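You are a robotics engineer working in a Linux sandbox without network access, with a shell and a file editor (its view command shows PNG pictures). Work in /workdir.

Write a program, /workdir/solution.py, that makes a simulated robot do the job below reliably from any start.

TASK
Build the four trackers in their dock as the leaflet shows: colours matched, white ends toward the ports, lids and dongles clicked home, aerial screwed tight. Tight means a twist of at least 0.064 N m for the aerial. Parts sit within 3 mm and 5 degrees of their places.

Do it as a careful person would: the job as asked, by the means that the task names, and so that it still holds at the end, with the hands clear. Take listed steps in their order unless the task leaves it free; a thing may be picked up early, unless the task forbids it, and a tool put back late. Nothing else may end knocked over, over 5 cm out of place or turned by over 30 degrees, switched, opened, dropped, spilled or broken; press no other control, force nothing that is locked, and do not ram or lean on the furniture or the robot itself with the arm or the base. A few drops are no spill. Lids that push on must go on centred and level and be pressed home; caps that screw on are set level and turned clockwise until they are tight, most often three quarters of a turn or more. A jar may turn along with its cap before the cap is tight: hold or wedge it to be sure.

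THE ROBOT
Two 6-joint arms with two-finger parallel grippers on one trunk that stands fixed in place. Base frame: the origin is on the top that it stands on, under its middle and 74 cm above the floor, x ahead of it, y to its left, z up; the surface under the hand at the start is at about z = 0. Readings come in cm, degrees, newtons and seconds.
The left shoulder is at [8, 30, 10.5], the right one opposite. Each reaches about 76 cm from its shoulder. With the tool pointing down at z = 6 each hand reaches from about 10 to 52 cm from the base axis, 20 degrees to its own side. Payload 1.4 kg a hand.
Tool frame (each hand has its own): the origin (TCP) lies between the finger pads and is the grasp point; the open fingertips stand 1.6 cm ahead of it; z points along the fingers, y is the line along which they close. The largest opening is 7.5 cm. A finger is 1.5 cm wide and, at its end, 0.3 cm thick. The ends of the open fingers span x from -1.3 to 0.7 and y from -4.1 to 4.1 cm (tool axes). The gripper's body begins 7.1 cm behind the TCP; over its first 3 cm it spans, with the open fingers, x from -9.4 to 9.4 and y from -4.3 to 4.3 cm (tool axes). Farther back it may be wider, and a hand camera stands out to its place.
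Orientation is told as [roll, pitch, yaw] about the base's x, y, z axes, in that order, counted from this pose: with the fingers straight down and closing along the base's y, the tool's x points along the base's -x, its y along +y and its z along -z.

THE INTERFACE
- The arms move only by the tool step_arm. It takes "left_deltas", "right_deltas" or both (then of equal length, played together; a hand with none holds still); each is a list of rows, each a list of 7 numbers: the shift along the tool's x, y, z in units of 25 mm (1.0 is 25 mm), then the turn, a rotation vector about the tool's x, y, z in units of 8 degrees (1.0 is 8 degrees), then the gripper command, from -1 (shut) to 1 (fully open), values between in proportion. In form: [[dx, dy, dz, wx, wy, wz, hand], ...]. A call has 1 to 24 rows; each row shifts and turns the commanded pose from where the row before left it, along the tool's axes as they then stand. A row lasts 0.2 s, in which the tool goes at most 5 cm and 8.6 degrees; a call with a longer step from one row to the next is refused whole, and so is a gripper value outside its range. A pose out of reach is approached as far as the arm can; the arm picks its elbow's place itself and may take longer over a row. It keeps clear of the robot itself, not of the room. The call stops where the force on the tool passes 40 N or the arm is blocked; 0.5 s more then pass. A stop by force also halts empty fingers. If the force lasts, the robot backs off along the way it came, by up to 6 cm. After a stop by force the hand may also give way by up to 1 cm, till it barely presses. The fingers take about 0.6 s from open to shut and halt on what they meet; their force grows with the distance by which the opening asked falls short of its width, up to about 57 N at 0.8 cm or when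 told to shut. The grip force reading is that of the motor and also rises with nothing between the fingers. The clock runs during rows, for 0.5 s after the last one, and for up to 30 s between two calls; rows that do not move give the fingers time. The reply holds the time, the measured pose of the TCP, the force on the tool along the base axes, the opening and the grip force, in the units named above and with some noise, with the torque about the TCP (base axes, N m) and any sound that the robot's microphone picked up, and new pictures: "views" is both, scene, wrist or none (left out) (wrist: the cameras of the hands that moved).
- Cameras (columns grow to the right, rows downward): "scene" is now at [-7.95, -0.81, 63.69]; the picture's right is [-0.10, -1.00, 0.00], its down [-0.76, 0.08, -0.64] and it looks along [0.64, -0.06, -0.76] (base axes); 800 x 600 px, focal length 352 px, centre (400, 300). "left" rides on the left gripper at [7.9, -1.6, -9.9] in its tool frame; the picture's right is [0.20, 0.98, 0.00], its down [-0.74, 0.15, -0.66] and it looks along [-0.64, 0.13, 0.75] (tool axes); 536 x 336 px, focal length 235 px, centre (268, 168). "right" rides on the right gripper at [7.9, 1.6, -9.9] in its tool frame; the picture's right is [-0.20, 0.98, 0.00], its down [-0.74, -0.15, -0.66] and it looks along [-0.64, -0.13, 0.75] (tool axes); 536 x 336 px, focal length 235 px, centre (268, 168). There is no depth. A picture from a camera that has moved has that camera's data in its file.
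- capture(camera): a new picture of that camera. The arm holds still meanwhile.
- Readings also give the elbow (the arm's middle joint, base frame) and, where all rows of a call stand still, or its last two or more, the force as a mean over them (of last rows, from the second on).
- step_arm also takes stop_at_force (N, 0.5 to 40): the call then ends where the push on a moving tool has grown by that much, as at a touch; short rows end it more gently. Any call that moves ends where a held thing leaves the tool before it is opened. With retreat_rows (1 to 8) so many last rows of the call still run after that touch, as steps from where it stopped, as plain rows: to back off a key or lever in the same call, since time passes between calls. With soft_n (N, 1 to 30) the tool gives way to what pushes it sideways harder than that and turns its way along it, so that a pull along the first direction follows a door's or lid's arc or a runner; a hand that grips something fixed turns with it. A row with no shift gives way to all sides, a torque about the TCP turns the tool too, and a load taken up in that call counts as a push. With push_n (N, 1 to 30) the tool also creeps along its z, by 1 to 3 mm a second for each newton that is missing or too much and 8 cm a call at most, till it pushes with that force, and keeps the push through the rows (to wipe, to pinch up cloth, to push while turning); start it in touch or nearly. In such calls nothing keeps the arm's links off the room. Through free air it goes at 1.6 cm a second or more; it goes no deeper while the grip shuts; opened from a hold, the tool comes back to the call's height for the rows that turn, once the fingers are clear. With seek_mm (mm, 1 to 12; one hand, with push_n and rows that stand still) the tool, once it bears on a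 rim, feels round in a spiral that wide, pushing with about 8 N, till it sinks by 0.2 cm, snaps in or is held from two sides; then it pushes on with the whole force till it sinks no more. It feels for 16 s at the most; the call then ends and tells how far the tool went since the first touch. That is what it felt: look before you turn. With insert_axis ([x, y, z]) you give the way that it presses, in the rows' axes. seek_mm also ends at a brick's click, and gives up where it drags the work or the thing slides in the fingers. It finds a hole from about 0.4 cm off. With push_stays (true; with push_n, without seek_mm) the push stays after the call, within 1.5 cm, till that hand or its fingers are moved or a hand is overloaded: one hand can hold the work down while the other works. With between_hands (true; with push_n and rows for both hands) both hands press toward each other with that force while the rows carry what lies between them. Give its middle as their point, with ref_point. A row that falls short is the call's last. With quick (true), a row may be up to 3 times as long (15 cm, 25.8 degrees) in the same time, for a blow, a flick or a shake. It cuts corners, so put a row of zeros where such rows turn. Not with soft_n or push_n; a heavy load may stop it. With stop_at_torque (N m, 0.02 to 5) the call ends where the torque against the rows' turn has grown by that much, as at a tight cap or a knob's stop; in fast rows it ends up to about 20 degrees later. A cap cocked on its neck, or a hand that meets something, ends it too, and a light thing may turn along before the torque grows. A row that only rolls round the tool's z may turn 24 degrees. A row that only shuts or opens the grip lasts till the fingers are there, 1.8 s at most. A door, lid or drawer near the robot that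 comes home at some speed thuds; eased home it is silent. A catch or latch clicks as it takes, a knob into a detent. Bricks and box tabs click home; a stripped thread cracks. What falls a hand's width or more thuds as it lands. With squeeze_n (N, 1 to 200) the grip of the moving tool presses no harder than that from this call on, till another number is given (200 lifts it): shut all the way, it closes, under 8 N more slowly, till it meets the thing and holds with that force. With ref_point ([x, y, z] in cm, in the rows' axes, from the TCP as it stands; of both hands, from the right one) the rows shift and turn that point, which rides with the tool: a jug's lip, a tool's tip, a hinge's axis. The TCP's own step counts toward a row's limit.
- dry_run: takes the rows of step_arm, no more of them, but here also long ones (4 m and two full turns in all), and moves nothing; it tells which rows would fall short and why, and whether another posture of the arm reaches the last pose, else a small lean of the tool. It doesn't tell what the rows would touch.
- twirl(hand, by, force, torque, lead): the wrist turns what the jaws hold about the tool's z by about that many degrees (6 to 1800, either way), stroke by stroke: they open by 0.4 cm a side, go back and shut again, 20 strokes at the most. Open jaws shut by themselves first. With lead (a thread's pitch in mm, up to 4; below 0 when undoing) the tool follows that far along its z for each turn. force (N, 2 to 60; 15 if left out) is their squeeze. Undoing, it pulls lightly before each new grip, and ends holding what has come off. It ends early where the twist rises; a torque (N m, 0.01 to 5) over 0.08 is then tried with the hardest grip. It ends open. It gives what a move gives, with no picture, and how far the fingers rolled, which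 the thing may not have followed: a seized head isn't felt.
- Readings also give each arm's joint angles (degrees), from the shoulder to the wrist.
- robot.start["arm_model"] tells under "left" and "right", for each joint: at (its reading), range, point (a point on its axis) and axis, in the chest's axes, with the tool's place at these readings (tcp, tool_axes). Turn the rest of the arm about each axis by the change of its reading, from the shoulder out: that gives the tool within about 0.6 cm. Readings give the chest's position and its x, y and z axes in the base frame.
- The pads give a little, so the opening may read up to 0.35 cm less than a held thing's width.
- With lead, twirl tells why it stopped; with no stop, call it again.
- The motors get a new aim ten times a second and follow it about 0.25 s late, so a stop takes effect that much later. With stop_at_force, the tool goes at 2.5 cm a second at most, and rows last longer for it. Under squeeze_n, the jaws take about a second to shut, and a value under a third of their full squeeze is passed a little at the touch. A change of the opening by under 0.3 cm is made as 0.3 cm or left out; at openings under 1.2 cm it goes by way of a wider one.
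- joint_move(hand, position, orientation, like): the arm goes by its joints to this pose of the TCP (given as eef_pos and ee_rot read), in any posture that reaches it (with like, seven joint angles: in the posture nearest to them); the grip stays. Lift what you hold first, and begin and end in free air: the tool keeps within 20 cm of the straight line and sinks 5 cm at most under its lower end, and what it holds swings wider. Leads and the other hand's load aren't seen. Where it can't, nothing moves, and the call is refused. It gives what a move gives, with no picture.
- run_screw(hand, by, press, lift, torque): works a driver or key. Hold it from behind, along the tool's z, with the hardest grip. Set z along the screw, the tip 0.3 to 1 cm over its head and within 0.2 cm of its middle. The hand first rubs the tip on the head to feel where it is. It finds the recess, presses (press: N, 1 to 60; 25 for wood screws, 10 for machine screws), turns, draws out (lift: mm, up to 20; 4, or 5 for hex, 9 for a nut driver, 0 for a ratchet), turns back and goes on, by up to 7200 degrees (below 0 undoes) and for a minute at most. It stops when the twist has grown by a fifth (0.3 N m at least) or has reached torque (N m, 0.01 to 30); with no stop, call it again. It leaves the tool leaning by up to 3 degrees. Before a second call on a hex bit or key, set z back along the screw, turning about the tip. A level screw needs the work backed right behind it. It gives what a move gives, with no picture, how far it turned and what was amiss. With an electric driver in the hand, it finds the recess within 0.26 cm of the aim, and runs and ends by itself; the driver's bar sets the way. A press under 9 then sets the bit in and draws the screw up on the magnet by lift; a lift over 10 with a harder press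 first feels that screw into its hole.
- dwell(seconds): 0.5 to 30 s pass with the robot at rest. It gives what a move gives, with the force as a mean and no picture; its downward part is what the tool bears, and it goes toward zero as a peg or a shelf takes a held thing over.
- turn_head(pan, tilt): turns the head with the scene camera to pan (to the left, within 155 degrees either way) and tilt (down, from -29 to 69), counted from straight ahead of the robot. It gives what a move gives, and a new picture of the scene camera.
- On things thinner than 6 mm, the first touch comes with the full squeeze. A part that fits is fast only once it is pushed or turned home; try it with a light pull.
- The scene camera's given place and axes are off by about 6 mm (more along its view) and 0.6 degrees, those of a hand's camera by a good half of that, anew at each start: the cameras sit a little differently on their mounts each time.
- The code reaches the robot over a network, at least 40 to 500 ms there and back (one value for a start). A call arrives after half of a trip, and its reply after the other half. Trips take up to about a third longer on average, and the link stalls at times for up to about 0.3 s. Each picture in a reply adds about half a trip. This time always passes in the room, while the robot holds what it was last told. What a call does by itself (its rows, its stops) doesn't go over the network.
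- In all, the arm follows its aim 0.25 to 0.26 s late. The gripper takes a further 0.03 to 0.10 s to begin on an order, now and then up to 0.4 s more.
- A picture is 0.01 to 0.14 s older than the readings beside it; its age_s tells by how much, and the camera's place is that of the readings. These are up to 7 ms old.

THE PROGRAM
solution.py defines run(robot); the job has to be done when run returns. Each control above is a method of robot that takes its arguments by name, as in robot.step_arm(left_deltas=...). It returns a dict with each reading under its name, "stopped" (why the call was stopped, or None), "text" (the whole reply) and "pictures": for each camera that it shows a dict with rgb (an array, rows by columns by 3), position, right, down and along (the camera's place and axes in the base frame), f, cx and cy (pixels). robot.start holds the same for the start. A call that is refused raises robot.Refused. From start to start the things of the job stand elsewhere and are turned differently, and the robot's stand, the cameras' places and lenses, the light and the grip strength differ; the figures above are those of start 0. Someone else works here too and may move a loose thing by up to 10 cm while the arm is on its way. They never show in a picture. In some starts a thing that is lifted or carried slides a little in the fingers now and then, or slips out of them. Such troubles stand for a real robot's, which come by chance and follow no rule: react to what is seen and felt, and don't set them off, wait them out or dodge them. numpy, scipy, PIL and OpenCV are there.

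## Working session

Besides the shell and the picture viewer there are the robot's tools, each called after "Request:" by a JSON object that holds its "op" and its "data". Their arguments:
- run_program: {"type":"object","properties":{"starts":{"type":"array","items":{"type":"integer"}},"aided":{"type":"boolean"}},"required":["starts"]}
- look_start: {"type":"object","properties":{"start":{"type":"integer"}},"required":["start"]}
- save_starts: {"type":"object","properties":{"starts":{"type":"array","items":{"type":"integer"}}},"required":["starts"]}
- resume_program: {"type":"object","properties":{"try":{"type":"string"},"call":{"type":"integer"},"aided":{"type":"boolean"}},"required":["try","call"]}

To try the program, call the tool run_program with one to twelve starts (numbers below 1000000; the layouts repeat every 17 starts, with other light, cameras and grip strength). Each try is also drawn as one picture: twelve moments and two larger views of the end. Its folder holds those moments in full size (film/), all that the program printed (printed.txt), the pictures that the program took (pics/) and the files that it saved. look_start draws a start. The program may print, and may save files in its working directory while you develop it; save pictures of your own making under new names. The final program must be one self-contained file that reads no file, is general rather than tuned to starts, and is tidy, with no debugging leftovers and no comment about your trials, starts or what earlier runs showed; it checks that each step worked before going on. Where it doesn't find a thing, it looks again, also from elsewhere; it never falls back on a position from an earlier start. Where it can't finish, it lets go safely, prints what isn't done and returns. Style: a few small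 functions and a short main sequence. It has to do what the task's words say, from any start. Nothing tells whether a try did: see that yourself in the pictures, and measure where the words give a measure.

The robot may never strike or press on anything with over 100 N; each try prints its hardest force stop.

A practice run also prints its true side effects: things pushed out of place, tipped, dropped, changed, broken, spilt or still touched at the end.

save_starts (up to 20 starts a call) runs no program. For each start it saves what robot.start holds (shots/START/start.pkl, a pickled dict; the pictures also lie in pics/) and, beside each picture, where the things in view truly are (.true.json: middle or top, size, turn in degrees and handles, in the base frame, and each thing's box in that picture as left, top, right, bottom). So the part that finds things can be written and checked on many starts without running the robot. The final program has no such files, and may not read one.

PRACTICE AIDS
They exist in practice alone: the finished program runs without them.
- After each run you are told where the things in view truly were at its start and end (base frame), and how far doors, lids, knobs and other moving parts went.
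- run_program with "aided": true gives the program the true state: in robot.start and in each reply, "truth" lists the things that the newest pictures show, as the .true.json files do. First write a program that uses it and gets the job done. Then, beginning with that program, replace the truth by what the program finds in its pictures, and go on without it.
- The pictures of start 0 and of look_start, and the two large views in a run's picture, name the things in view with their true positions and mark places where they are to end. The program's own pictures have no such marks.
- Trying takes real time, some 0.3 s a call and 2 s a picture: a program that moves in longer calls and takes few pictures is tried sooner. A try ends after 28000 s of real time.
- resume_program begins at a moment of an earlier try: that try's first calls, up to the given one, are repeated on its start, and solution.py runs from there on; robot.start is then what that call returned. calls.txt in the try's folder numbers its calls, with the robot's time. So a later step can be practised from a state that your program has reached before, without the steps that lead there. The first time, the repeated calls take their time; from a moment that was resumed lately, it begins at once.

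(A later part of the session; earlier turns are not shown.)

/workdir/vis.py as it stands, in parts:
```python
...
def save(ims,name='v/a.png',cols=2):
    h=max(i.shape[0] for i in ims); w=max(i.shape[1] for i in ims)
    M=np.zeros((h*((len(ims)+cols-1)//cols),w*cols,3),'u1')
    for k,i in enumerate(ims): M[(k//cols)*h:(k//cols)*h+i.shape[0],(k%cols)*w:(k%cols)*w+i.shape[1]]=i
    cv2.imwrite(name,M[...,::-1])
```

```bash
cd /workdir && cat geo.py arm.py parts.py
```

```text
import cv2
import numpy as np
from scipy.spatial.transform import Rotation

inv, norm = np.linalg.inv, np.linalg.norm
np.set_printoptions(precision=3, suppress=True, linewidth=170)


def shift(x=0., y=0., z=0.):
    T = np.eye(4)
    T[:3, 3] = x, y, z
    return T


def turn(axis, degrees):
    c, s = np.cos(np.radians(degrees)), np.sin(np.radians(degrees))
    i, j = {'x': (1, 2), 'y': (2, 0), 'z': (0, 1)}[axis]
    T = np.eye(4)
    T[i, i], T[i, j], T[j, i], T[j, j] = c, -s, s, c
    return T


def pose(v):
    T = shift(*v[:3])
    T[:3, :3] = cv2.Rodrigues(np.array(v[3:], float))[0]
    return T


def vector(T):
    return np.r_[T[:3, 3], Rotation.from_matrix(T[:3, :3]).as_rotvec()]


def apply(T, points):
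    return np.asarray(points) @ T[:3, :3].T + T[:3, 3]


def unit(v):
    return v / np.maximum(norm(v, axis=-1, keepdims=True), 1e-9)


def yaw_of(T):
    return np.degrees(np.arctan2(T[1, 0], T[0, 0]))


SIDE = {'left': 1, 'right': -1}
DOWN = turn('y', 180)
MOUNT = {'left': shift(7.93, -1.655, -9.91) @ turn('x', -10) @ turn('y', -40) @ turn('z', 74.56),
         'right': shift(7.91, 1.655, -9.97) @ turn('x', 10) @ turn('y', -40) @ turn('z', 105.3)}
FINGER = np.array([[.69, .01, 1.547], [.619, .296, 1.481], [.642, .751, -1.172], [.649, 3.061, -6.719],
                   [-.61, -.024, 1.459], [-8.391, .381, -6.885], [.92, .3, -6.7]])


class Prism:
    def __init__(self, kind, colour, x, y, half_x, half_y, z0, z1, corner=0.):
        self.kind, self.colour = kind, np.array(colour, float)
        if corner:
            a = np.radians([q + k for q in (0, 90, 180, 270) for k in (0, 18, 36, 54, 72, 90)])
            signs = np.repeat([[1, 1], [-1, 1], [-1, -1], [1, -1]], 6, 0)
            ring = signs * [half_x - corner, half_y - corner] + corner * np.c_[np.cos(a), np.sin(a)]
            ring = ring[norm(ring - np.roll(ring, 1, 0), axis=1) > 1e-6]
        else:
            ring = np.array([[1, 1], [-1, 1], [-1, -1], [1, -1]]) * [half_x, half_y]
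        ring = ring + [x, y]
        after = np.roll(ring, -1, 0)
        out = unit((after - ring)[:, ::-1] * [1, -1])
        self.normals = np.vstack([np.c_[out, np.zeros(len(out))], [0, 0, 1], [0, 0, -1]])
        self.offsets = np.r_[(out * ring).sum(1), z1, -z0]
        self.lines = [(np.r_[a, z], np.r_[b, z]) for a, b in zip(ring, after) for z in ([z1] if kind == 'paint' else [z0, z1])]
        if kind != 'paint':
            self.lines += [(np.r_[a, z0], np.r_[a, z1]) for a in ring]

    def span(self, eye, rays):
        slope = rays @ self.normals.T
        t = (self.offsets - self.normals @ eye) / np.where(abs(slope) < 1e-9, 1e-9, slope)
        enter, leave = np.where(slope < 0, t, -1e9), np.where(slope < 0, 1e9, t)
        return enter.max(1), leave.min(1), self.normals[enter.argmax(1)], -self.normals[leave.argmin(1)]


class Model:
    def __init__(self, *prisms, step=.25):
        self.prisms = prisms
        points, tangents = [], []
        for a, b in (line for p in prisms for line in p.lines):
            length = norm(b - a)
            n = int(min(length / step, 8 + length))
            for t in (np.arange(n) + .5) / n if n else [.5] * int(length > .1):
                points.append(a + t * (b - a))
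                tangents.append((b - a) / length)
        self.points, self.tangents = np.array(points), np.array(tangents)

    def cast(self, T, eye, rays):
        eye, rays = apply(inv(T), eye), rays @ T[:3, :3]
        depth, colour, normal = np.full(len(rays), 1e6), np.ones((len(rays), 3)), np.zeros((len(rays), 3))
        for p in self.prisms:
            t0, t1, n0, n1 = p.span(eye, rays)
            if p.kind == 'solid':
                hit = (t0 < t1) & (0 < t0) & (t0 < depth)
                depth[hit], normal[hit] = t0[hit], n0[hit]
            else:
                hit = (t0 <= depth + 1e-3) & (depth - 1e-3 <= t1)
                if p.kind == 'hole':
                    depth[hit], normal[hit] = t1[hit], n1[hit]
            colour[hit] = p.colour
        return depth, colour * (.55 + .45 * np.maximum(normal @ T[2, :3], 0))[:, None]


def render(scene, eye, rays):
    depth, colour = np.full(len(rays), 1e5), np.ones((len(rays), 3))
    for model, T in scene:
        d, c = model.cast(T, eye, rays)
        colour[d < depth], depth = c[d < depth], np.minimum(d, depth)
    return depth, colour


class Shot:
    def __init__(self, picture, T, white=None):
        self.raw = picture['rgb']
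        rgb = picture['rgb'].astype(np.float32)
        if white is None:
            few = rgb[::4, ::4].reshape(-1, 3)
            pale = few[few.min(1) > .72 * few.max(1)]
            white = np.median(pale[pale.sum(1) > np.percentile(pale.sum(1), 55)], 0)
        self.white, self.rgb, self.T = white, rgb / white.astype(np.float32), T
        self.f, self.centre = picture['f'], np.array([picture['cx'], picture['cy']]) - .5
        self.free = np.zeros(rgb.shape[:2], np.float32)
        self.free[3:-3, 3:-3] = 1

    def pixels(self, points):
        p = apply(inv(self.T), points)
        return p[..., :2] / np.maximum(p[..., 2:], .5) * self.f + self.centre

    def rays(self, uv):
        return unit(np.c_[(uv - self.centre) / self.f, np.ones(len(uv))]) @ self.T[:3, :3].T

    def hide(self, points, margin=5):
        hull = cv2.convexHull(self.pixels(points).round().astype(np.int32))
        cv2.fillConvexPoly(self.free, hull, 0)
        cv2.polylines(self.free, [hull], True, 0, margin)

    def hide_hand(self, tool, width):
        for s in (-1, 1):
            finger = apply(tool, FINGER * [1, s, 1] + [0, s * width / 2, 0])
            self.hide(finger[[0, 1, 2, 4, 5, 6]])
            self.hide(finger[[2, 3, 5, 6]])
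        self.hide(apply(tool, [[x, y, z] for x, z in ((1, -6.5), (0, -14)) for y in (-6.5, 6.5)]))


def sample(image, uv):
    flat = uv.reshape(-1, uv.shape[-2], 2).astype(np.float32)
    return cv2.remap(image, flat, None, cv2.INTER_LINEAR).reshape(uv.shape[:-1] + image.shape[2:])


def expected_edges(shot, model, T, others=()):
    eye, points = shot.T[:3, 3], apply(T, model.points)
    uv = shot.pixels(points)
    keep = np.flatnonzero(sample(shot.free, uv[None])[0] > .99)
    uv, points = uv[keep], points[keep]
    across = unit(shot.pixels(points + .01 * model.tangents[keep] @ T[:3, :3].T) - uv)[:, ::-1] * [1, -1]
    offsets = np.array([-1.6, -.05, .05, 1.6])[:, None, None]
    depth, colour = render([(model, T), *others], eye, shot.rays((uv + offsets * across).reshape(-1, 2)))
    depth, colour = depth.reshape(4, -1), colour.reshape(4, -1, 3)
    step = colour[2] - colour[1]
    good = ((abs(depth[1:3].min(0) - norm(points - eye, axis=1)) < .08) & (norm(step, axis=1) > .15)
            & (norm(colour[3] - colour[0] - step, axis=1) < .3 * norm(step, axis=1)))
    return model.points[keep][good], across[good], step[good]


def find_edges(shot, uv, across, step, reach):
    s = np.arange(-reach - 1.25, reach + 1.26, .25)
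    along = across[:, ::-1] * [1, -1]
    line = uv[:, None] + s[:, None] * across[:, None]
    profile = sum(sample(shot.rgb, line + k * along[:, None]) for k in (-1, 0, 1)) / 3
    change, s = profile[:, 8:] - profile[:, :-8], s[4:-4]
    rise = (change * unit(step)[:, None]).sum(2)
    merit = np.minimum(rise, norm(step, axis=1)[:, None]) + .1 * rise - .5 * np.sqrt(np.maximum((change ** 2).sum(2) - rise ** 2, 0))
    peak = (rise[:, 1:-1] >= rise[:, 2:]) & (rise[:, 1:-1] > rise[:, :-2]) & (sample(shot.free, line)[:, 5:-5] > .99)
    i = np.where(peak, merit[:, 1:-1] * (1 - .4 * (s[1:-1] / reach) ** 2), -1).argmax(1) + 1
    k = np.arange(len(uv))
    window = np.clip(i[:, None] + np.arange(-4, 5), 0, len(s) - 1)
    weight = np.maximum(rise[k[:, None], window] - .6 * rise[k, i][:, None], 1e-9)
    offset = (weight * s[window]).sum(1) / weight.sum(1)
    found = peak[k, i - 1] & (merit[k, i] > .04 + .12 * norm(step, axis=1))
    return uv + offset[:, None] * across, found


def refine(shot, model, T, prior, spread, others=(), reaches=(4, 2, 1.5), edges=expected_edges):
    root = np.diag(1 / np.array(spread, float)) if np.ndim(spread) == 1 else np.linalg.cholesky(inv(spread)).T
    for reach in reaches:
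        points, across, step = edges(shot, model, T, others)
        if len(points) < 6:
            return T, 0., np.zeros((6, 6))
        target, found = find_edges(shot, shot.pixels(apply(T, points)), across, step, reach)
        for scale in np.geomspace(reach / 2, max(.4, reach / 6), 5):
            to_camera = inv(shot.T) @ T
            p = apply(to_camera, points)
            miss = ((shot.pixels(apply(T, points)) - target) * across).sum(1)
            pull = np.c_[across, -(across * p[:, :2]).sum(1) / p[:, 2]] * shot.f / p[:, 2:] @ to_camera[:3, :3]
            J = np.c_[pull, np.cross(points, pull)]
            weight = found / (1 + (miss / scale) ** 2) ** 2 / (2 * scale) ** 2
            information = J.T * weight @ J
            T = T @ pose(-np.linalg.solve(information + root.T @ root, J.T @ (weight * miss) + root.T @ root @ vector(inv(prior) @ T)))
    refine.last = points, miss, found
    return T, np.mean(found & (abs(miss) < .8)), information
from geo import *

UPPER, FORE, BEND = 26.4, np.hypot(24.5, 6), np.degrees(np.arctan2(6, 24.5))
LIMITS = np.array([[-148, -88, 2, -88, 2, -118], [173, 118, 175, 88, 178, 118]])


def links(s, q):
    frames = [shift(6, 30 * s, 10.5) @ turn('z', -s * q[0])]
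    for offset, axis, angle in (((2, 0, 0), 'y', q[1]), ((0, 0, UPPER), 'y', q[2]), ((-6, 0, 24.5), 'y', q[3]),
                                ((0, 0, 7.4), 'x', -s * (q[4] - 90)), ((0, 0, 0), 'z', -s * q[5])):
        frames.append(frames[-1] @ shift(*offset) @ turn(axis, angle))
    return frames + [frames[-1] @ shift(4.4, 0, 16.63)]


def joints(s, T):
    wrist = apply(T, [-4.4, 0, -16.63]) - [6, 30 * s, 10.5]
    swing = np.degrees(np.arctan2(wrist[1], wrist[0]))
    L = turn('z', -swing) @ T
    pitch, lean = np.degrees(np.arctan2(L[0, 2], L[2, 2])) % 360, -np.degrees(np.arcsin(np.clip(L[1, 2], -1, 1)))
    r = np.hypot(*wrist[:2]) - 2 - 7.4 * np.sin(np.radians(pitch))
    z = wrist[2] - 7.4 * np.cos(np.radians(pitch))
    elbow = np.arccos(np.clip((r * r + z * z - UPPER ** 2 - FORE ** 2) / (2 * UPPER * FORE), -1, 1))
    a = np.degrees(np.arctan2(r, z) - np.arctan2(FORE * np.sin(elbow), UPPER + FORE * np.cos(elbow)))
    b = np.degrees(elbow) + BEND
    return np.array([-s * swing, a, b, pitch - a - b, 90 - s * lean, -s * yaw_of(turn('x', -lean) @ turn('y', -pitch) @ L)])


def slack(q):
    return min((q - LIMITS[0]).min(), (LIMITS[1] - q).min(), q[2] - BEND - 8)


def between(A, B, t):
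    T = A @ pose(vector(inv(A) @ B) * t)
    return T


def apart(A, B):
    v = vector(inv(A) @ B)
    return norm(v[:3]), np.degrees(norm(v[3:]))


def straight(A, B, step=2.5, angle=6.):
    d, a = apart(A, B)
    n = max(1, int(np.ceil(max(d / step, a / angle))))
    return [between(A, B, i / n) for i in range(1, n + 1)]
from geo import *
HUE={'red':(.72,.14,.14),'yellow':(1.0,.82,.14),'green':(.16,.62,.27),'blue':(.22,.36,.9)}
GREY=(.62,.68,.78); H=2.5
BAYS=dict(zip(HUE,(-10.5,-3.5,3.5,10.5)))
pr=[Prism('solid',GREY,0,0,14.46,6.485,-H,0,.5)]
for c,x in BAYS.items():
    pr+=[Prism('paint',HUE[c],x+s*1.425,4.4,.37,1.195,-.01,0) for s in(-1,1)]
    pr+=[Prism('paint',HUE[c],x,-5.9,2.19,.39,-.01,0),Prism('paint',(1.1,1.15,1.2),x,1.345,.815,.267,-.01,0),
         Prism('hole',(.55,.6,.69),x,-2.2,2.25,3.04,-.57,0),Prism('hole',(.12,.12,.12),x,4.4,.625,.254,-1.2,0)]
DOCK=Model(*pr,step=.35)
```

```bash
cd /workdir && cat ex.py t6.py bund.py solution.py vis.py mont.py
```

```text
"""experiment helper: calibrated arms, uses truth for first guesses"""
import pickle, time, sys, os
from arm import *
from parts import *
from t6 import mount, overlay
from vis import save
SKIP=('left_','right_','time','chest','head','left joints','right joints')
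def down(p,yaw=0,tilt=0,roll=0): return shift(*p)@turn('z',yaw)@DOWN@turn('y',tilt)@turn('x',roll)
BODY=np.array([[0,4,1.6],[0,-4,1.6]]+[[x,y,-7.1] for x in(-9.4,9.4) for y in(-4.3,4.3)])
class World:
    def __init__(s,robot,state=None):
        s.rb=robot; s.r=robot.start; s.log=[]
        s.arms={h:Arm(s,h) for h in SIDE}
        if state:
            st=pickle.load(open(state,'rb')); s.dock=st['dock']
            for h,a in s.arms.items(): a.x,a.mount=st[h]
        else:
            for h,a in s.arms.items(): a.mount=mount(s.r,h)
            s.dock=s.truth('dock'); s.dock[2,3]=H
    def keep(s,name): pickle.dump({'dock':s.dock,**{h:(a.x,a.mount) for h,a in s.arms.items()}},open(name,'wb'))
    def thing(s,name,near=None):
        L=[t for t in s.r['truth'] if name in t['name']]
        if near is not None: L.sort(key=lambda t:norm(np.array(t['centre'][:2])-near[:2]))
        return L[0] if L else None
    def truth(s,name,near=None):
        t=s.thing(name,near); return shift(*t['centre'])@turn('z',t['yaw'])
    def rel(s,name,near=None):
        t=s.thing(name,near)
        if t is None: return None
        d=s.thing('dock'); T=inv(s.truth('dock'))@s.truth(name,near)
        return name,T[:2,3].round(2).tolist(),t['centre'][2],round(yaw_of(T)),t['tilt'],t['foot_top_z']
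    def dump(s): pickle.dump(s.log,open('log.pkl','wb'))
class Arm:
    def __init__(s,w,h):
        s.w,s.h,s.s=w,h,SIDE[h]; s.x=np.zeros(18); s.cmd=s.read(); r=w.r
        s.g=-1 if r[h+'_grip_force']>1.5 else min(1,r[h+'_width']/3.75-1)
    def read(s):
        r=s.w.r; T=shift(*r[s.h+'_eef_pos']); a=r[s.h+'_ee_rot']
        return T@turn('z',a[2])@turn('y',a[1])@turn('x',a[0])@DOWN
    def base(s,x): B=shift(6,30*s.s,10.5); return B@pose(x[:6])@inv(B)
    def true(s,T=None,x=None):
        x=s.x if x is None else x; T=s.read() if T is None else T
        return s.base(x)@links(s.s,joints(s.s,T)+x[6:12])[-1]@pose(x[12:])
    def q(s,T): return joints(s.s,inv(s.base(s.x))@T@inv(pose(s.x[12:])))-s.x[6:12]
    def aim(s,T): return links(s.s,s.q(T))[-1]
    def show(s,tag=''):
        r=s.w.r; h=s.h; print(tag,'t',r['time'],s.true()[:3,3].round(2),'F',r[h+'_force'],'M',r[h+'_moment'],'w',r[h+'_width'],r[h+'_grip_force'],r['stopped'],[l for l in r['text'].split('\n') if not l.startswith(SKIP)])
    def play(s,path,hold=0,**kw):
        rows=[]
        for T in path:
            v=vector(inv(s.cmd)@T); rows.append([*map(float,v[:3]/2.5),*map(float,np.degrees(v[3:])/8),s.g]); s.cmd=T
        rows+=[[0]*6+[s.g]]*hold
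        for i in range(0,len(rows),24):
            k=dict(kw)
            if i+24<len(rows): k.pop('views',None)
            s.w.r=s.w.rb.step_arm(**{s.h+'_deltas':rows[i:i+24]},**k)
            if s.w.r['stopped'] or 'out of reach' in s.w.r['text']: s.show('STOP'); s.cmd=s.read(); break
        if kw.get('push_n') or kw.get('soft_n'): s.cmd=s.read()
        return s.w.r
    def line(s,T,step=2.5,**kw): return s.play(straight(s.cmd,s.aim(T),step),**kw)
    def jpath(s,T):
        qa,qb=joints(s.s,s.cmd),s.q(T); n=1
        while True:
            P=[links(s.s,qa+(qb-qa)*i/n)[-1] for i in range(n+1)]
            if all(apart(a,b)[0]<3 and apart(a,b)[1]<7 for a,b in zip(P,P[1:])): return P[1:]
            n+=1+n//6
    def jmove(s,T,**kw): return s.play(s.jpath(T),**kw)
    def settle(s,T,tol=.05,n=6,gain=1.):
        A=s.aim(T)
        for i in range(n):
            tip=shift(0,0,1.5); e=vector(inv(s.read()@tip)@A@tip)
            if norm(e[:3])<tol and norm(e[3:])<.012: break
            s.play([s.cmd@tip@pose(gain*e)@inv(tip)])
        return i,vector(inv(s.read())@A)
    def grip(s,g,**kw): s.g=g; return s.play([],hold=1,**kw)
    def opening(s,w,**kw): return s.grip(w/3.75-1,**kw)
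    def shot(s,tag='',fresh=True):
        if fresh or s.h not in s.w.r['pictures']: s.w.r=s.w.rb.capture(camera=s.h)
        r=s.w.r; p=r['pictures'][s.h]; tool=s.true()
        sh=Shot(p,tool@s.mount); sh.hide_hand(tool,r[s.h+'_width']); sh.tool=tool; sh.read=s.read()
        s.w.log.append(dict(tag=tag,h=s.h,pic=p,tool=tool,mount=s.mount,width=r[s.h+'_width'],truth=r.get('truth'),dock=s.w.dock)); return sh
def coarse_dock(sh,W):
    P,ac,step=expected_edges(sh,DOCK,W); k=norm(step-step.mean(1)[:,None],axis=1)>.2
    g=np.stack(np.meshgrid(*[np.arange(-2.4,2.41,.2)]*2,[0],[0],[0],np.radians([-3,0,3])),-1).reshape(-1,6)
    uv=np.array([sh.pixels(apply(W@pose(v),P[k])) for v in g]); w=unit(step[k]-step[k].mean(1)[:,None])
    sc=((sample(sh.rgb,uv+3*ac[k])-sample(sh.rgb,uv-3*ac[k]))*w).sum(2).mean(1)
    return refine(sh,DOCK,W@pose(g[sc.argmax()]),W,[2,2,1,.06,.06,.06],reaches=(7,4,2,1.5))
def calibrate(w,N=8):
    from scipy.optimize import least_squares
    rng=np.random.default_rng(1); c=w.dock[:3,3]; obs=[]
    for h,a in w.arms.items():
        a.jmove(down([30,22*a.s,13])); n=0
        for it in range(20000):
            p=c+[rng.uniform(-18,18),rng.uniform(-22,22),0]; p[2]=rng.uniform(7,14)
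            B=down(p,rng.uniform(-180,180),rng.normal(0,14),rng.normal(0,12))
            if slack(a.q(B))<3: continue
            Pc=apply(inv(B@MOUNT[h]),c)
            if Pc[2]<0 or abs(Pc[0]/Pc[2])>.5 or not -.5<Pc[1]/Pc[2]<-.1: continue
            P=a.jpath(B); pts=np.vstack([apply(T,BODY) for T in P])
            if pts[:,2].min()<4.6 or pts[:,0].max()>46 or np.hypot(pts[:,0],pts[:,1]).min()<9 or (pts[:,1]<-38).any(): continue
            if np.hypot(pts[:,0]-6,abs(pts[:,1])-30).min()<9: continue
            a.play(P,views='wrist'); sh=a.shot('cal',False); T,q,I=coarse_dock(sh,w.dock); n+=1
            if q>.6: obs.append((a,sh.read,inv(T)@sh.tool))
            if n>=N: break
        a.jmove(down([25,22*a.s,14])); a.jmove(down([22,42*a.s,16],60*a.s))
    sp=np.r_[.3,.3,.3,.015,.015,.005,.5,.7,1,1.5,2.5,2.5,.04,.04,.04,.003,.003,.003]
    def res(z):
        X=dict(zip(SIDE,z[3:].reshape(2,18)*sp)); D=w.dock@pose([z[0],z[1],0,0,0,z[2]*.02])
        return np.r_[np.concatenate([vector(inv(D@rel)@a.true(rd,X[a.h]))/[.07,.07,.05,.002,.002,.002] for a,rd,rel in obs]),z[:2]/.05,z[2:]]
    r=least_squares(res,np.zeros(39),loss='soft_l1',f_scale=2)
    for a,x in zip(w.arms.values(),r.x[3:].reshape(2,18)): a.x=x*sp; print(a.h,a.x.round(3))
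    w.dock=w.dock@pose([r.x[0],r.x[1],0,0,0,r.x[2]*.02]); print('cal',len(obs),np.abs(r.fun[:-39]).mean())
from geo import *
import pickle,sys,time
from kin import readT, camT, ik
from vis import save
HUE={'red':(.72,.14,.14),'yellow':(1.0,.82,.14),'green':(.16,.62,.27),'blue':(.22,.36,.9)}
GREY=(.62,.68,.78); H=2.6
pr=[Prism('solid',GREY,0,0,14.5,6.5,-H,0,.5)]
for c,x in zip(HUE,(-10.5,-3.5,3.5,10.5)):
    pr+=[Prism('paint',HUE[c],x+s*1.425,4.4,.375,1.2,-.01,0) for s in(-1,1)]
    pr+=[Prism('paint',HUE[c],x,-5.9,2.2,.4,-.01,0),Prism('paint',(1.1,1.15,1.2),x,1.32,.8,.25,-.01,0),
         Prism('hole',(.55,.6,.69),x,-2.2,2.27,3.07,-.5,0),Prism('hole',(.12,.12,.12),x,4.4,.64,.265,-1.2,0)]
DOCK=Model(*pr,step=.35)
def finger_edges(shot,model,T,others):
    P=[];Dd=[];sg=[]
    for s in(-1,1):
        W=FINGER*[1,s,1]+[0,s*3.75,0]
        for a,b,n,t0,t1 in [(1,2,8,.1,.9),(2,3,8,.1,.55),(4,0,3,.3,.7),(5,4,12,.4,.94),(0,1,1,.5,.5)]:
            for t in np.linspace(t0,t1,n): P.append(W[a]*(1-t)+W[b]*t); Dd.append(s*(W[b]-W[a]))
    P=np.array(P); uv=shot.pixels(apply(T,P))
    ac=unit(shot.pixels(apply(T,P+.01*np.array(Dd)))-uv)[:,::-1]*[1,-1]
    return P,ac,np.full((len(P),3),.5)
def mount(r,h):
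    sh=Shot(r['pictures'][h],np.eye(4)); T=inv(MOUNT[h])
    P,ac,_=finger_edges(sh,None,T,())
    c=np.stack(np.meshgrid(*[np.arange(-.7,.71,.07)]*2,np.arange(-1.4,1.5,.2)),-1).reshape(-1,3)
    uv=sh.pixels(apply(T,P)[None]+c[:,None]); g=sh.rgb.mean(2)
    sc=np.clip(sample(g,uv+1.5*ac)-sample(g,uv-1.5*ac),-.4,.4).mean(1); T0=T; T=shift(*c[sc.argmax()])@T
    T,q,_=refine(sh,None,T,T0,[.4,.2,.4,.003,.003,.003],edges=finger_edges,reaches=(2.5,1.5))
    print(h,'mount',vector(inv(MOUNT[h])@inv(T)),q,sc.max())
    return inv(T)
def overlay(sh,T,sc=2):
    im=cv2.resize(sh.raw,None,fx=sc,fy=sc,interpolation=cv2.INTER_CUBIC)
    P,m,f=refine.last
    for (u,v),a,b in zip(sh.pixels(apply(T,P)),m,f): cv2.circle(im,(int(round((u+.5)*sc-.5)),int(round((v+.5)*sc-.5))),1,(0,255,255) if b and abs(a)<.8 else (255,0,255),-1)
    return im
if __name__=='__main__':
  for st in (1,9):
    log=pickle.load(open(f'runs/005_start{st}/log.pkl','rb'))
    dk=[t for t in log[0][1]['truth'] if 'dock' in t['name']][0]
    W=shift(*dk['centre'][:2],H)@turn('z',dk['yaw']); out=[]; ims=[]; views=[]
    M={h:mount(log[0][1],h) for h in SIDE}
    for i,(t,r) in enumerate(log):
        if t!='cal': continue
        for h,p in r['pictures'].items():
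            tool=camT(p)@inv(MOUNT[h]); tool[:3,3]=r[h+'_eef_pos']
            sh=Shot(p,tool@M[h]); sh.hide_hand(tool,r[h+'_width']); t0=time.time()
            # coarse
            P,ac,step=expected_edges(sh,DOCK,W); k=norm(step-step.mean(1)[:,None],axis=1)>.2
            g=np.stack(np.meshgrid(*[np.arange(-2.4,2.41,.2)]*2,[0],[0],[0],np.radians([-3,0,3])),-1).reshape(-1,6)
            uv=np.array([sh.pixels(apply(W@pose(v),P[k])) for v in g]); w=unit(step[k]-step[k].mean(1)[:,None])
            sc=((sample(sh.rgb,uv+3*ac[k])-sample(sh.rgb,uv-3*ac[k]))*w).sum(2).mean(1)
            T,q,I=refine(sh,DOCK,W@pose(g[sc.argmax()]),W,[2,2,1,.06,.06,.06],reaches=(7,4,2,1.5))
            out.append((h,tool,inv(T)@tool,I,q,i,[readT(x[1],h) for x in log[i-2:i]],r[h+'_moment'],r[h+'_force']))
            views.append([sh,T,T,[2,2,1,.06,.06,.06]])
            if len(out)%14==1: ims.append(overlay(sh,T,1)); print(h,q,vector(inv(W)@T),sh.white,time.time()-t0)
    print(np.sort([o[4] for o in out]).round(2))
    from bund import bundle
    def make(yp,a,bw,bl,yb,cw,cl,yw,ww,wl,y0,hx,hy,dep,px,py,ox,oy,H,pitch):
        pr=[Prism('solid',GREY,0,0,ox,oy,-H,0,.5)]
        for c,x in zip(HUE,pitch*np.array((-1.5,-.5,.5,1.5))):
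            pr+=[Prism('paint',HUE[c],x+s*a,yp,bw,bl,-.01,0) for s in(-1,1)]
            pr+=[Prism('paint',HUE[c],x,yb,cw,cl,-.01,0),Prism('paint',(1.1,1.15,1.2),x,yw,ww,wl,-.01,0),
                 Prism('hole',(.55,.6,.69),x,y0,hx,hy,-dep,0),Prism('hole',(.12,.12,.12),x,yp,px,py,-1.2,0)]
        return Model(*pr,step=.35)
    m=bundle(make,dict(yp=4.4,a=1.425,bw=.375,bl=1.2,yb=-5.9,cw=2.2,cl=.4,yw=1.32,ww=.8,wl=.25,y0=-2.2,hx=2.27,hy=3.07,dep=.5,px=.64,py=.265,ox=14.5,oy=6.5,H=2.6,pitch=7),views,fixed=['pitch'])
    out=[(o[0],o[1],inv(v[1])@o[1])+o[3:] for o,v in zip(out,views)]
    pickle.dump((W,out),open(f'cal{st}.pkl','wb'))
  save(ims,cols=3)
from geo import *
from scipy.spatial import cKDTree
def bundle(make,m,views,fixed=(),reaches=(3,2,1.5,1.5),sig=.1):
    """views: list of [shot,T,prior,spread,(others),(kwargs)]"""
    m=dict(m); names=[k for k in m if k not in fixed]; m0=dict(m)
    for reach in reaches:
        Hs=np.eye(len(names))/sig**2; g=np.array([(m[k]-m0[k])/sig**2 for k in names]); cache={}; Q=[]; R=[]
        for v in views:
            kw=v[5] if len(v)>5 else {}; key=str(kw)
            if key not in cache:
                M=make(**m,**kw); dP=[]
                for k in names:
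                    for e in(1e-5,-1e-5):
                        P=make(**{**m,k:m[k]+e},**kw).points
                        if P.shape==M.points.shape: break
                    dP.append((P-M.points)/e)
                cache[key]=M,np.array(dP),cKDTree(M.points)
            M,dP,tree=cache[key]; sh=v[0]; oth=v[4] if len(v)>4 else ()
            v[1],q,_=refine(sh,M,v[1],v[2],v[3],oth,reaches=(reach,)); T=v[1]; Q.append(q)
            P,ac,step=expected_edges(sh,M,T,oth)
            if len(P)<6: continue
            tg,f=find_edges(sh,sh.pixels(apply(T,P)),ac,step,reach); idx=tree.query(P)[1]
            C=inv(sh.T)@T; p=apply(C,P); miss=((sh.pixels(apply(T,P))-tg)*ac).sum(1)
            pull=np.c_[ac,-(ac*p[:,:2]).sum(1)/p[:,2]]*sh.f/p[:,2:]@C[:3,:3]
            J=np.c_[pull,np.cross(P,pull)]; K=(dP[:,idx]*pull).sum(2).T; sc=max(.5,reach/2.5)
            w=f/(1+(miss/sc)**2)**2/.8**2; A=J.T*w@J+np.diag(1/np.array(v[3])**2.); B=J.T*w@K
            gp=J.T@(w*miss)+vector(inv(v[2])@T)/np.array(v[3])**2.
            Hs+=K.T*w@K-B.T@np.linalg.solve(A,B); g+=K.T@(w*miss)-B.T@np.linalg.solve(A,gp); R+=list(abs(miss[f]))
        for k,d in zip(names,-np.linalg.solve(Hs,g)): m[k]+=d
    print({k:(round(float(m[k]),3),round(float(s),3)) for k,s in zip(names,np.sqrt(np.diag(inv(Hs))))},'q',np.round(np.mean(Q),3),'med',np.round(np.median(R),3))
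    return m
import sys
sys.path.insert(0, '/workdir')
from ex import *
def run(robot):
    w=World(robot); start=robot.start['truth']; calibrate(w); w.keep('/workdir/state1.pkl')
    print('calls so far', w.r['time'])
    L,R=w.arms['left'],w.arms['right']
    def around(a,name,c,yaws,z=3.2):
        a.jmove(down([c[0],c[1],11],yaws[0]))
        for k,y in enumerate(yaws):
            T=down([c[0],c[1],z+(k%2)*1.5],y)@shift(-1.5*(k%3-1),0,0)
            if slack(a.q(T))<2: continue
            a.jmove(T@shift(0,0,-2)); a.line(T,views='wrist'); a.shot(name,False)
        a.line(T@shift(0,0,-6))
    around(L,'blue shell',(35.7,5.6),[-130,-90,-55,-20,10,35,70])
    around(L,'battery',(26.2,11.5),[60,30,0,-47,-90,-137])
    around(L,'yellow shell',(19.8,27.1),[-114,-80,-60])
    around(L,'battery',(33.9,27.1),[-93,-45,-3,45,87])
    # settling tests
    rng=np.random.default_rng(0); T=down([34,20,8],-30); L.jmove(T)
    def dither(T,amp,n):
        A=L.aim(T); d=np.array([1,1,1,.06,.06,.1])
        return [A@pose(d*amp*(1-i/n)*np.array([(-1)**i,(-1)**i,(-1)**i,(-1)**i,-(-1)**i,(-1)**i])) for i in range(n)]+[A]
    for mode in ('plain','dither','settle'):
        for k in range(7):
            L.line(T@pose(np.r_[rng.normal(0,2,3),rng.normal(0,.05,3)]))
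            if mode=='dither': L.play(straight(L.cmd,L.aim(T))+dither(T,.35,10))
            else: L.line(T)
            n=L.settle(T)[0] if mode=='settle' else 0
            e=vector(inv(L.aim(T))@L.read()); print(mode,n,(e[:3]*10).round(1),np.degrees(e[3:]).round(1),(L.q(L.true())-L.q(T)).round(2))
    L.jmove(down([22,42,16],60))
    R.jmove(down([25,-25,14]))
    around(R,'lid',(22.7,-29.9),[-70,-40,0,20,60,110])
    around(R,'blue dongle',(36.7,-28.8),[100,55,10,-35,-70],z=2.6)
    around(R,'lid',(43.4,-15.4),[-45,0,45,90],z=3.2)
    for y,z in((-60,11),(-20,12),(10,11),(-100,12)):
        R.jmove(down([33,-41,z+1],y),views='wrist'); R.shot('rack',False)
    print([t for t in w.r['truth'] if t['name'] in('aerial',)or'rack' in t['name']])
    w.dump()
import numpy as np, cv2, pickle
from scipy.spatial.transform import Rotation as Rot
from scipy.optimize import least_squares
np.set_printoptions(precision=3, suppress=True, linewidth=170)
def T_(R=np.eye(3), p=(0,0,0)):
    T=np.eye(4); T[:3,:3]=R; T[:3,3]=p; return T
def Rz(d): return Rot.from_euler('z',d,degrees=True).as_matrix()
def camT(p): 
    R=np.c_[p['right'],p['down'],p['along']]; u,_,v=np.linalg.svd(R)
    return T_(u@v,p['position'])
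def ap(T,P): return np.asarray(P)@T[:3,:3].T+T[:3,3]
def proj(p,Pc): return Pc[...,:2]/Pc[...,2:]*p['f']+[p['cx']-.5,p['cy']-.5]
def ex(v): return T_(Rot.from_rotvec(v[3:]).as_matrix(),v[:3])
inv=np.linalg.inv
def samp(img,uv):
    return cv2.remap(img,uv[...,0].astype('f4'),uv[...,1].astype('f4'),cv2.INTER_CUBIC,borderMode=cv2.BORDER_REPLICATE)
def rect(cx,cy,hx,hy,z,n=5,m=0.12):
    P=[];D=[]
    for s in(-1,1):
        for t in np.linspace(-1,1,n):
            P.append([cx+s*hx,cy+t*(hy-m),z]);D.append([0,s,0])
            P.append([cx+t*(hx-m),cy+s*hy,z]);D.append([-s,0,0])
    return np.array(P,float),np.array(D,float)
def search(p,T,P,D,reach):
    img=p['rgb'].astype('f4')
    uv=proj(p,ap(T,P)); t=proj(p,ap(T,P+.01*D))-uv; t/=np.linalg.norm(t,axis=1)[:,None]; n=t[:,::-1]*[1,-1]
    s=np.arange(-reach-1,reach+1.01,.25)
    pr=sum(samp(img,uv[:,None]+s[None,:,None]*n[:,None]+k*t[:,None]) for k in(-1,0,1))/3
    g=np.linalg.norm(pr[:,6:]-pr[:,:-6],axis=2); s=s[3:-3]
    i=np.clip(g.argmax(1),1,len(s)-2); k=np.arange(len(i))
    a,b,c=g[k,i-1],g[k,i],g[k,i+1]
    o=s[i]+.25*np.clip(.5*(a-c)/np.minimum(a-2*b+c,-1e-6),-1,1)
    h,w=img.shape[:2]
    ok=(b>14)&(uv[:,0]>4)&(uv[:,0]<w-4)&(uv[:,1]>4)&(uv[:,1]<h-4)&(abs(o)<reach-.3)
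    return uv+o[:,None]*n,n,ok
def draw(p,pts,sc=3,box=None,cols=None):
    im=cv2.resize(p['rgb'],None,fx=sc,fy=sc,interpolation=cv2.INTER_CUBIC)
    for j,uv in enumerate(pts):
        for u,v in uv:
            if abs(u)<5000 and abs(v)<5000: cv2.circle(im,(int(round((u+.5)*sc-.5)),int(round((v+.5)*sc-.5))),1,[(255,0,255),(0,255,255),(255,255,0),(255,0,0)][j%4],-1)
    if box is not None: im=im[box[1]*sc:box[3]*sc,box[0]*sc:box[2]*sc]
    return im
def save(ims,name='v/a.png',cols=2):
    h=max(i.shape[0] for i in ims); w=max(i.shape[1] for i in ims)
    M=np.zeros((h*((len(ims)+cols-1)//cols),w*cols,3),'u1')
    for k,i in enumerate(ims): M[(k//cols)*h:(k//cols)*h+i.shape[0],(k%cols)*w:(k%cols)*w+i.shape[1]]=i
    cv2.imwrite(name,M[...,::-1])
import sys, glob
from PIL import Image, ImageDraw
def mont(files, out, cols=3, scale=1.0, crop=None):
    ims=[Image.open(f).convert('RGB') for f in files]
    if crop: ims=[i.crop(crop) for i in ims]
    ims=[i.resize((int(i.width*scale),int(i.height*scale)),Image.BICUBIC) for i in ims]
    w=max(i.width for i in ims); h=max(i.height for i in ims)
    M=Image.new('RGB',(w*cols,h*((len(ims)+cols-1)//cols)))
    for k,(i,f) in enumerate(zip(ims,files)):
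        ImageDraw.Draw(i).text((3,3),f.split('/')[-1][:-4],fill=(255,0,255))
        M.paste(i,((k%cols)*w,(k//cols)*h))
    M.save(out)
if __name__=='__main__':
    out,cols,scale=sys.argv[1],int(sys.argv[2]),float(sys.argv[3])
    crop=None; files=sys.argv[4:]
    if ',' in files[0]: crop=tuple(map(int,files[0].split(','))); files=files[1:]
    mont(files,out,cols,scale,crop)
```

```bash
cd /workdir && cat runs/006_start1/printed.txt | cut -c1-220 | head -70; python3 -c "
import pickle
L=pickle.load(open('runs/006_start1/log.pkl','rb'))
print([(i,e['tag'],e['h']) for i,e in enumerate(L)])
for t in L[20]['truth']: print(t)
from vis import save
save([e['pic']['rgb'] for e in L if e['tag'] in('blue shell','yellow shell','battery')][::2][:9],cols=3)
save([e['pic']['rgb'] for e in L if e['tag'] in('lid','blue dongle','rack')][::2][:10],'v/b.png',cols=3)
"
```

```text
left mount [ 0.233  0.353  0.215  0.001 -0.    -0.001] 0.90625 0.36778033
right mount [-0.132 -0.002 -0.423  0.001  0.     0.   ] 0.875 0.36102438
left [ 0.295 -0.232 -0.008  0.022 -0.009 -0.001  0.197 -0.37   0.404  0.677  2.597  0.336  0.003 -0.01  -0.012  0.001  0.002  0.   ]
right [ 0.35   0.141 -0.52  -0.006 -0.022  0.001  0.259  0.522 -0.382  1.049  0.57  -1.404 -0.001  0.008 -0.034 -0.003  0.005 -0.   ]
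cal 16 0.925697629160369
calls so far 67.4
plain 0 [ 1.2 -0.1 -0.9] [-0.  -0.6  0.1] [-0.06 -0.82  0.75 -0.5  -0.08 -0.12]
plain 0 [ 2.4  0.  -1.5] [-0.3 -0.3  0.2] [ 0.05 -0.88  0.74 -0.19  0.26 -0.1 ]
plain 0 [ 0.9 -0.4  0.9] [-0.4  0.5 -0.3] [ 0.26  0.23 -0.02  0.19  0.51  0.51]
plain 0 [ 1.9 -1.7 -1.8] [ 0.4 -0.1 -0.1] [ 0.01 -0.55  0.27  0.25 -0.39  0.14]
plain 0 [ 4.7  0.  -0.9] [-0.3  0.4  0. ] [ 0.04 -0.7   0.76  0.29  0.39 -0.01]
plain 0 [ 0.2 -1.8  2.8] [ 0.3  0.7 -0.1] [ 0.25  0.68 -0.12  0.18 -0.15  0.29]
plain 0 [2.9 1.2 6. ] [ 0.3  0.7 -0.1] [-0.29  0.39  1.04 -0.66 -0.15 -0.26]
dither 0 [ 1.  -0.2  1.2] [-0.   0.4 -0.3] [0.03 0.2  0.09 0.1  0.1  0.27]
dither 0 [0.8 0.3 1. ] [0.1 0.3 0. ] [-0.06  0.18  0.05  0.1  -0.02 -0.12]
dither 0 [-0.4  0.4  0.3] [-0.1 -0.1 -0. ] [-0.01  0.01  0.04 -0.16  0.11  0.03]
dither 0 [ 0.9  0.6 -0.1] [-0.1  0.2 -0.1] [-0.05  0.01  0.01  0.17  0.16 -0.01]
dither 0 [-0.1  0.9  0.5] [ 0.1  0.2 -0.1] [-0.16  0.29 -0.2   0.14 -0.04 -0.12]
dither 0 [1.  0.3 0.1] [ 0.1  0.3 -0.1] [-0.1   0.12 -0.07  0.28 -0.02 -0.06]
dither 0 [0.5 1.2 2. ] [-0.   0.4 -0.2] [-0.16  0.39  0.05 -0.03  0.09 -0.02]
settle 5 [-1.   0.3 -1.5] [-0.1 -0.4  0.1] [-0.   -0.2  -0.15 -0.04  0.05 -0.06]
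settle 5 [ 0.6 -0.5 -0.3] [ 0.1 -0.2 -0. ] [ 0.01 -0.31  0.3  -0.16 -0.11  0.05]
settle 5 [-1.4  0.8  0.8] [ 0.1 -0.1 -0.1] [-0.15  0.3  -0.21 -0.16 -0.09 -0.01]
settle 5 [-0.2  0.2 -0. ] [-0.  -0.1  0.1] [-0.01 -0.04  0.03 -0.08  0.01 -0.07]
settle 5 [ 1.1  0.4 -1.3] [-0.   0.1 -0. ] [-0.09 -0.16 -0.05  0.33  0.04 -0.05]
settle 5 [ 1.9 -0.1  1.4] [0.1 0.4 0. ] [-0.02  0.05  0.32  0.05 -0.   -0.08]
settle 4 [-0.  -0.   0.2] [ 0.1 -0.1  0.1] [-0.03 -0.04  0.09 -0.11 -0.09 -0.09]
STOP t 260.5 [ 21.3  -30.45   5.89] F [0.3, -0.4, 0.4] M [0.01, 0.04, -0.01] w 7.5 0.0 None ["right hand out of reach, approached as far as the arm can: row 1 (row 1: the arm would meet the robot's body; short by 1.0 cm 
[{'name': 'red tracker shell', 'centre': [54.4, 41.6, 1.0], 'size': [4.4, 6.0, 1.9], 'yaw': -157.0, 'tilt': 0, 'foot_top_z': [0.0, 1.9]}, {'name': 'yellow tracker shell', 'centre': [19.8, 27.1, 1.0], 'size': [4.4, 6.0, 1
[(0, 'cal', 'left'), (1, 'cal', 'left'), (2, 'cal', 'left'), (3, 'cal', 'left'), (4, 'cal', 'left'), (5, 'cal', 'left'), (6, 'cal', 'left'), (7, 'cal', 'left'), (8, 'cal', 'right'), (9, 'cal', 'right'), (10, 'cal', 'right'), (11, 'cal', 'right'), (12, 'cal', 'right'), (13, 'cal', 'right'), (14, 'cal', 'right'), (15, 'cal', 'right'), (16, 'blue shell', 'left'), (17, 'blue shell', 'left'), (18, 'blue shell', 'left'), (19, 'blue shell', 'left'), (20, 'blue shell', 'left'), (21, 'blue shell', 'left'), (22, 'blue shell', 'left'), (23, 'battery', 'left'), (24, 'battery', 'left'), (25, 'battery', 'left'), (26, 'battery', 'left'), (27, 'battery', 'left'), (28, 'battery', 'left'), (29, 'yellow shell', 'left'), (30, 'yellow shell', 'left'), (31, 'yellow shell', 'left'), (32, 'battery', 'left'), (33, 'battery', 'left'), (34, 'battery', 'left'), (35, 'battery', 'left'), (36,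 'battery', 'left'), (37, 'lid', 'right'), (38, 'lid', 'right'), (39, 'lid', 'right'), (40, 'lid', 'right'), (41, 'lid', 'right'), (42, 'lid', 'right'), (43, 'blue dongle', 'right'), (44, 'blue dongle', 'right'), (45, 'blue dongle', 'right'), (46, 'blue dongle', 'right'), (47, 'blue dongle', 'right'), (48, 'lid', 'right'), (49, 'lid', 'right'), (50, 'lid', 'right'), (51, 'lid', 'right'), (52, 'rack', 'right'), (53, 'rack', 'right'), (54, 'rack', 'right'), (55, 'rack', 'right')]
{'name': 'charging dock', 'centre': [22.2, -8.9, 1.8], 'size': [29.0, 13.0, 3.5], 'yaw': 170.0, 'tilt': 0, 'foot_top_z': [0.0, 3.5]}
{'name': 'red tracker shell', 'centre': [54.4, 41.6, 1.0], 'size': [4.4, 6.0, 1.9], 'yaw': -157.0, 'tilt': 0, 'foot_top_z': [0.0, 1.9]}
{'name': 'battery', 'centre': [34.2, 36.0, 0.8], 'size': [3.0, 4.0, 1.6], 'yaw': -62.0, 'tilt': 0, 'foot_top_z': [0.0, 1.6]}
{'name': 'yellow tracker shell', 'centre': [19.8, 27.1, 1.0], 'size': [4.4, 6.0, 1.9], 'yaw': -114.0, 'tilt': 0, 'foot_top_z': [0.0, 1.9]}
{'name': 'battery', 'centre': [20.9, 18.6, 0.8], 'size': [3.0, 4.0, 1.6], 'yaw': -157.0, 'tilt': 0, 'foot_top_z': [0.0, 1.6]}
{'name': 'green tracker shell', 'centre': [12.2, 6.7, 1.0], 'size': [4.4, 6.0, 1.9], 'yaw': 64.0, 'tilt': 0, 'foot_top_z': [0.0, 1.9]}
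{'name': 'battery', 'centre': [26.2, 11.5, 0.8], 'size': [3.0, 4.0, 1.6], 'yaw': 133.0, 'tilt': 0, 'foot_top_z': [0.0, 1.6]}
{'name': 'blue tracker shell', 'centre': [35.7, 5.6, 1.0], 'size': [4.4, 6.0, 1.9], 'yaw': -55.0, 'tilt': 0, 'foot_top_z': [0.0, 1.9]}
{'name': 'battery', 'centre': [33.9, 27.1, 0.8], 'size': [3.0, 4.0, 1.6], 'yaw': -3.0, 'tilt': 0, 'foot_top_z': [0.0, 1.6]}
{'name': 'tracker lid', 'centre': [44.8, -6.9, 0.7], 'size': [4.4, 6.0, 1.4], 'yaw': 114.0, 'tilt': 0, 'foot_top_z': [0.0, 1.4]}
{'name': 'red dongle', 'centre': [45.7, -22.6, 0.6], 'size': [1.8, 1.2, 4.4], 'yaw': 63.0, 'tilt': 90, 'foot_top_z': [0.0, 1.2]}
{'name': 'tracker lid', 'centre': [22.7, -29.9, 0.7], 'size': [4.4, 6.0, 1.4], 'yaw': 110.0, 'tilt': 0, 'foot_top_z': [0.0, 1.4]}
{'name': 'yellow dongle', 'centre': [49.7, -34.8, 0.6], 'size': [1.8, 1.2, 4.4], 'yaw': -80.0, 'tilt': 90, 'foot_top_z': [0.0, 1.2]}
{'name': 'tracker lid', 'centre': [43.4, -15.4, 0.7], 'size': [4.4, 6.0, 1.4], 'yaw': -45.0, 'tilt': 0, 'foot_top_z': [0.0, 1.4]}
{'name': 'green dongle', 'centre': [47.4, -29.6, 0.6], 'size': [1.8, 1.2, 4.4], 'yaw': -100.0, 'tilt': 90, 'foot_top_z': [0.0, 1.2]}
{'name': 'tracker lid', 'centre': [60.2, -29.1, 0.7], 'size': [4.4, 6.0, 1.4], 'yaw': 122.0, 'tilt': 0, 'foot_top_z': [0.0, 1.4]}
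```

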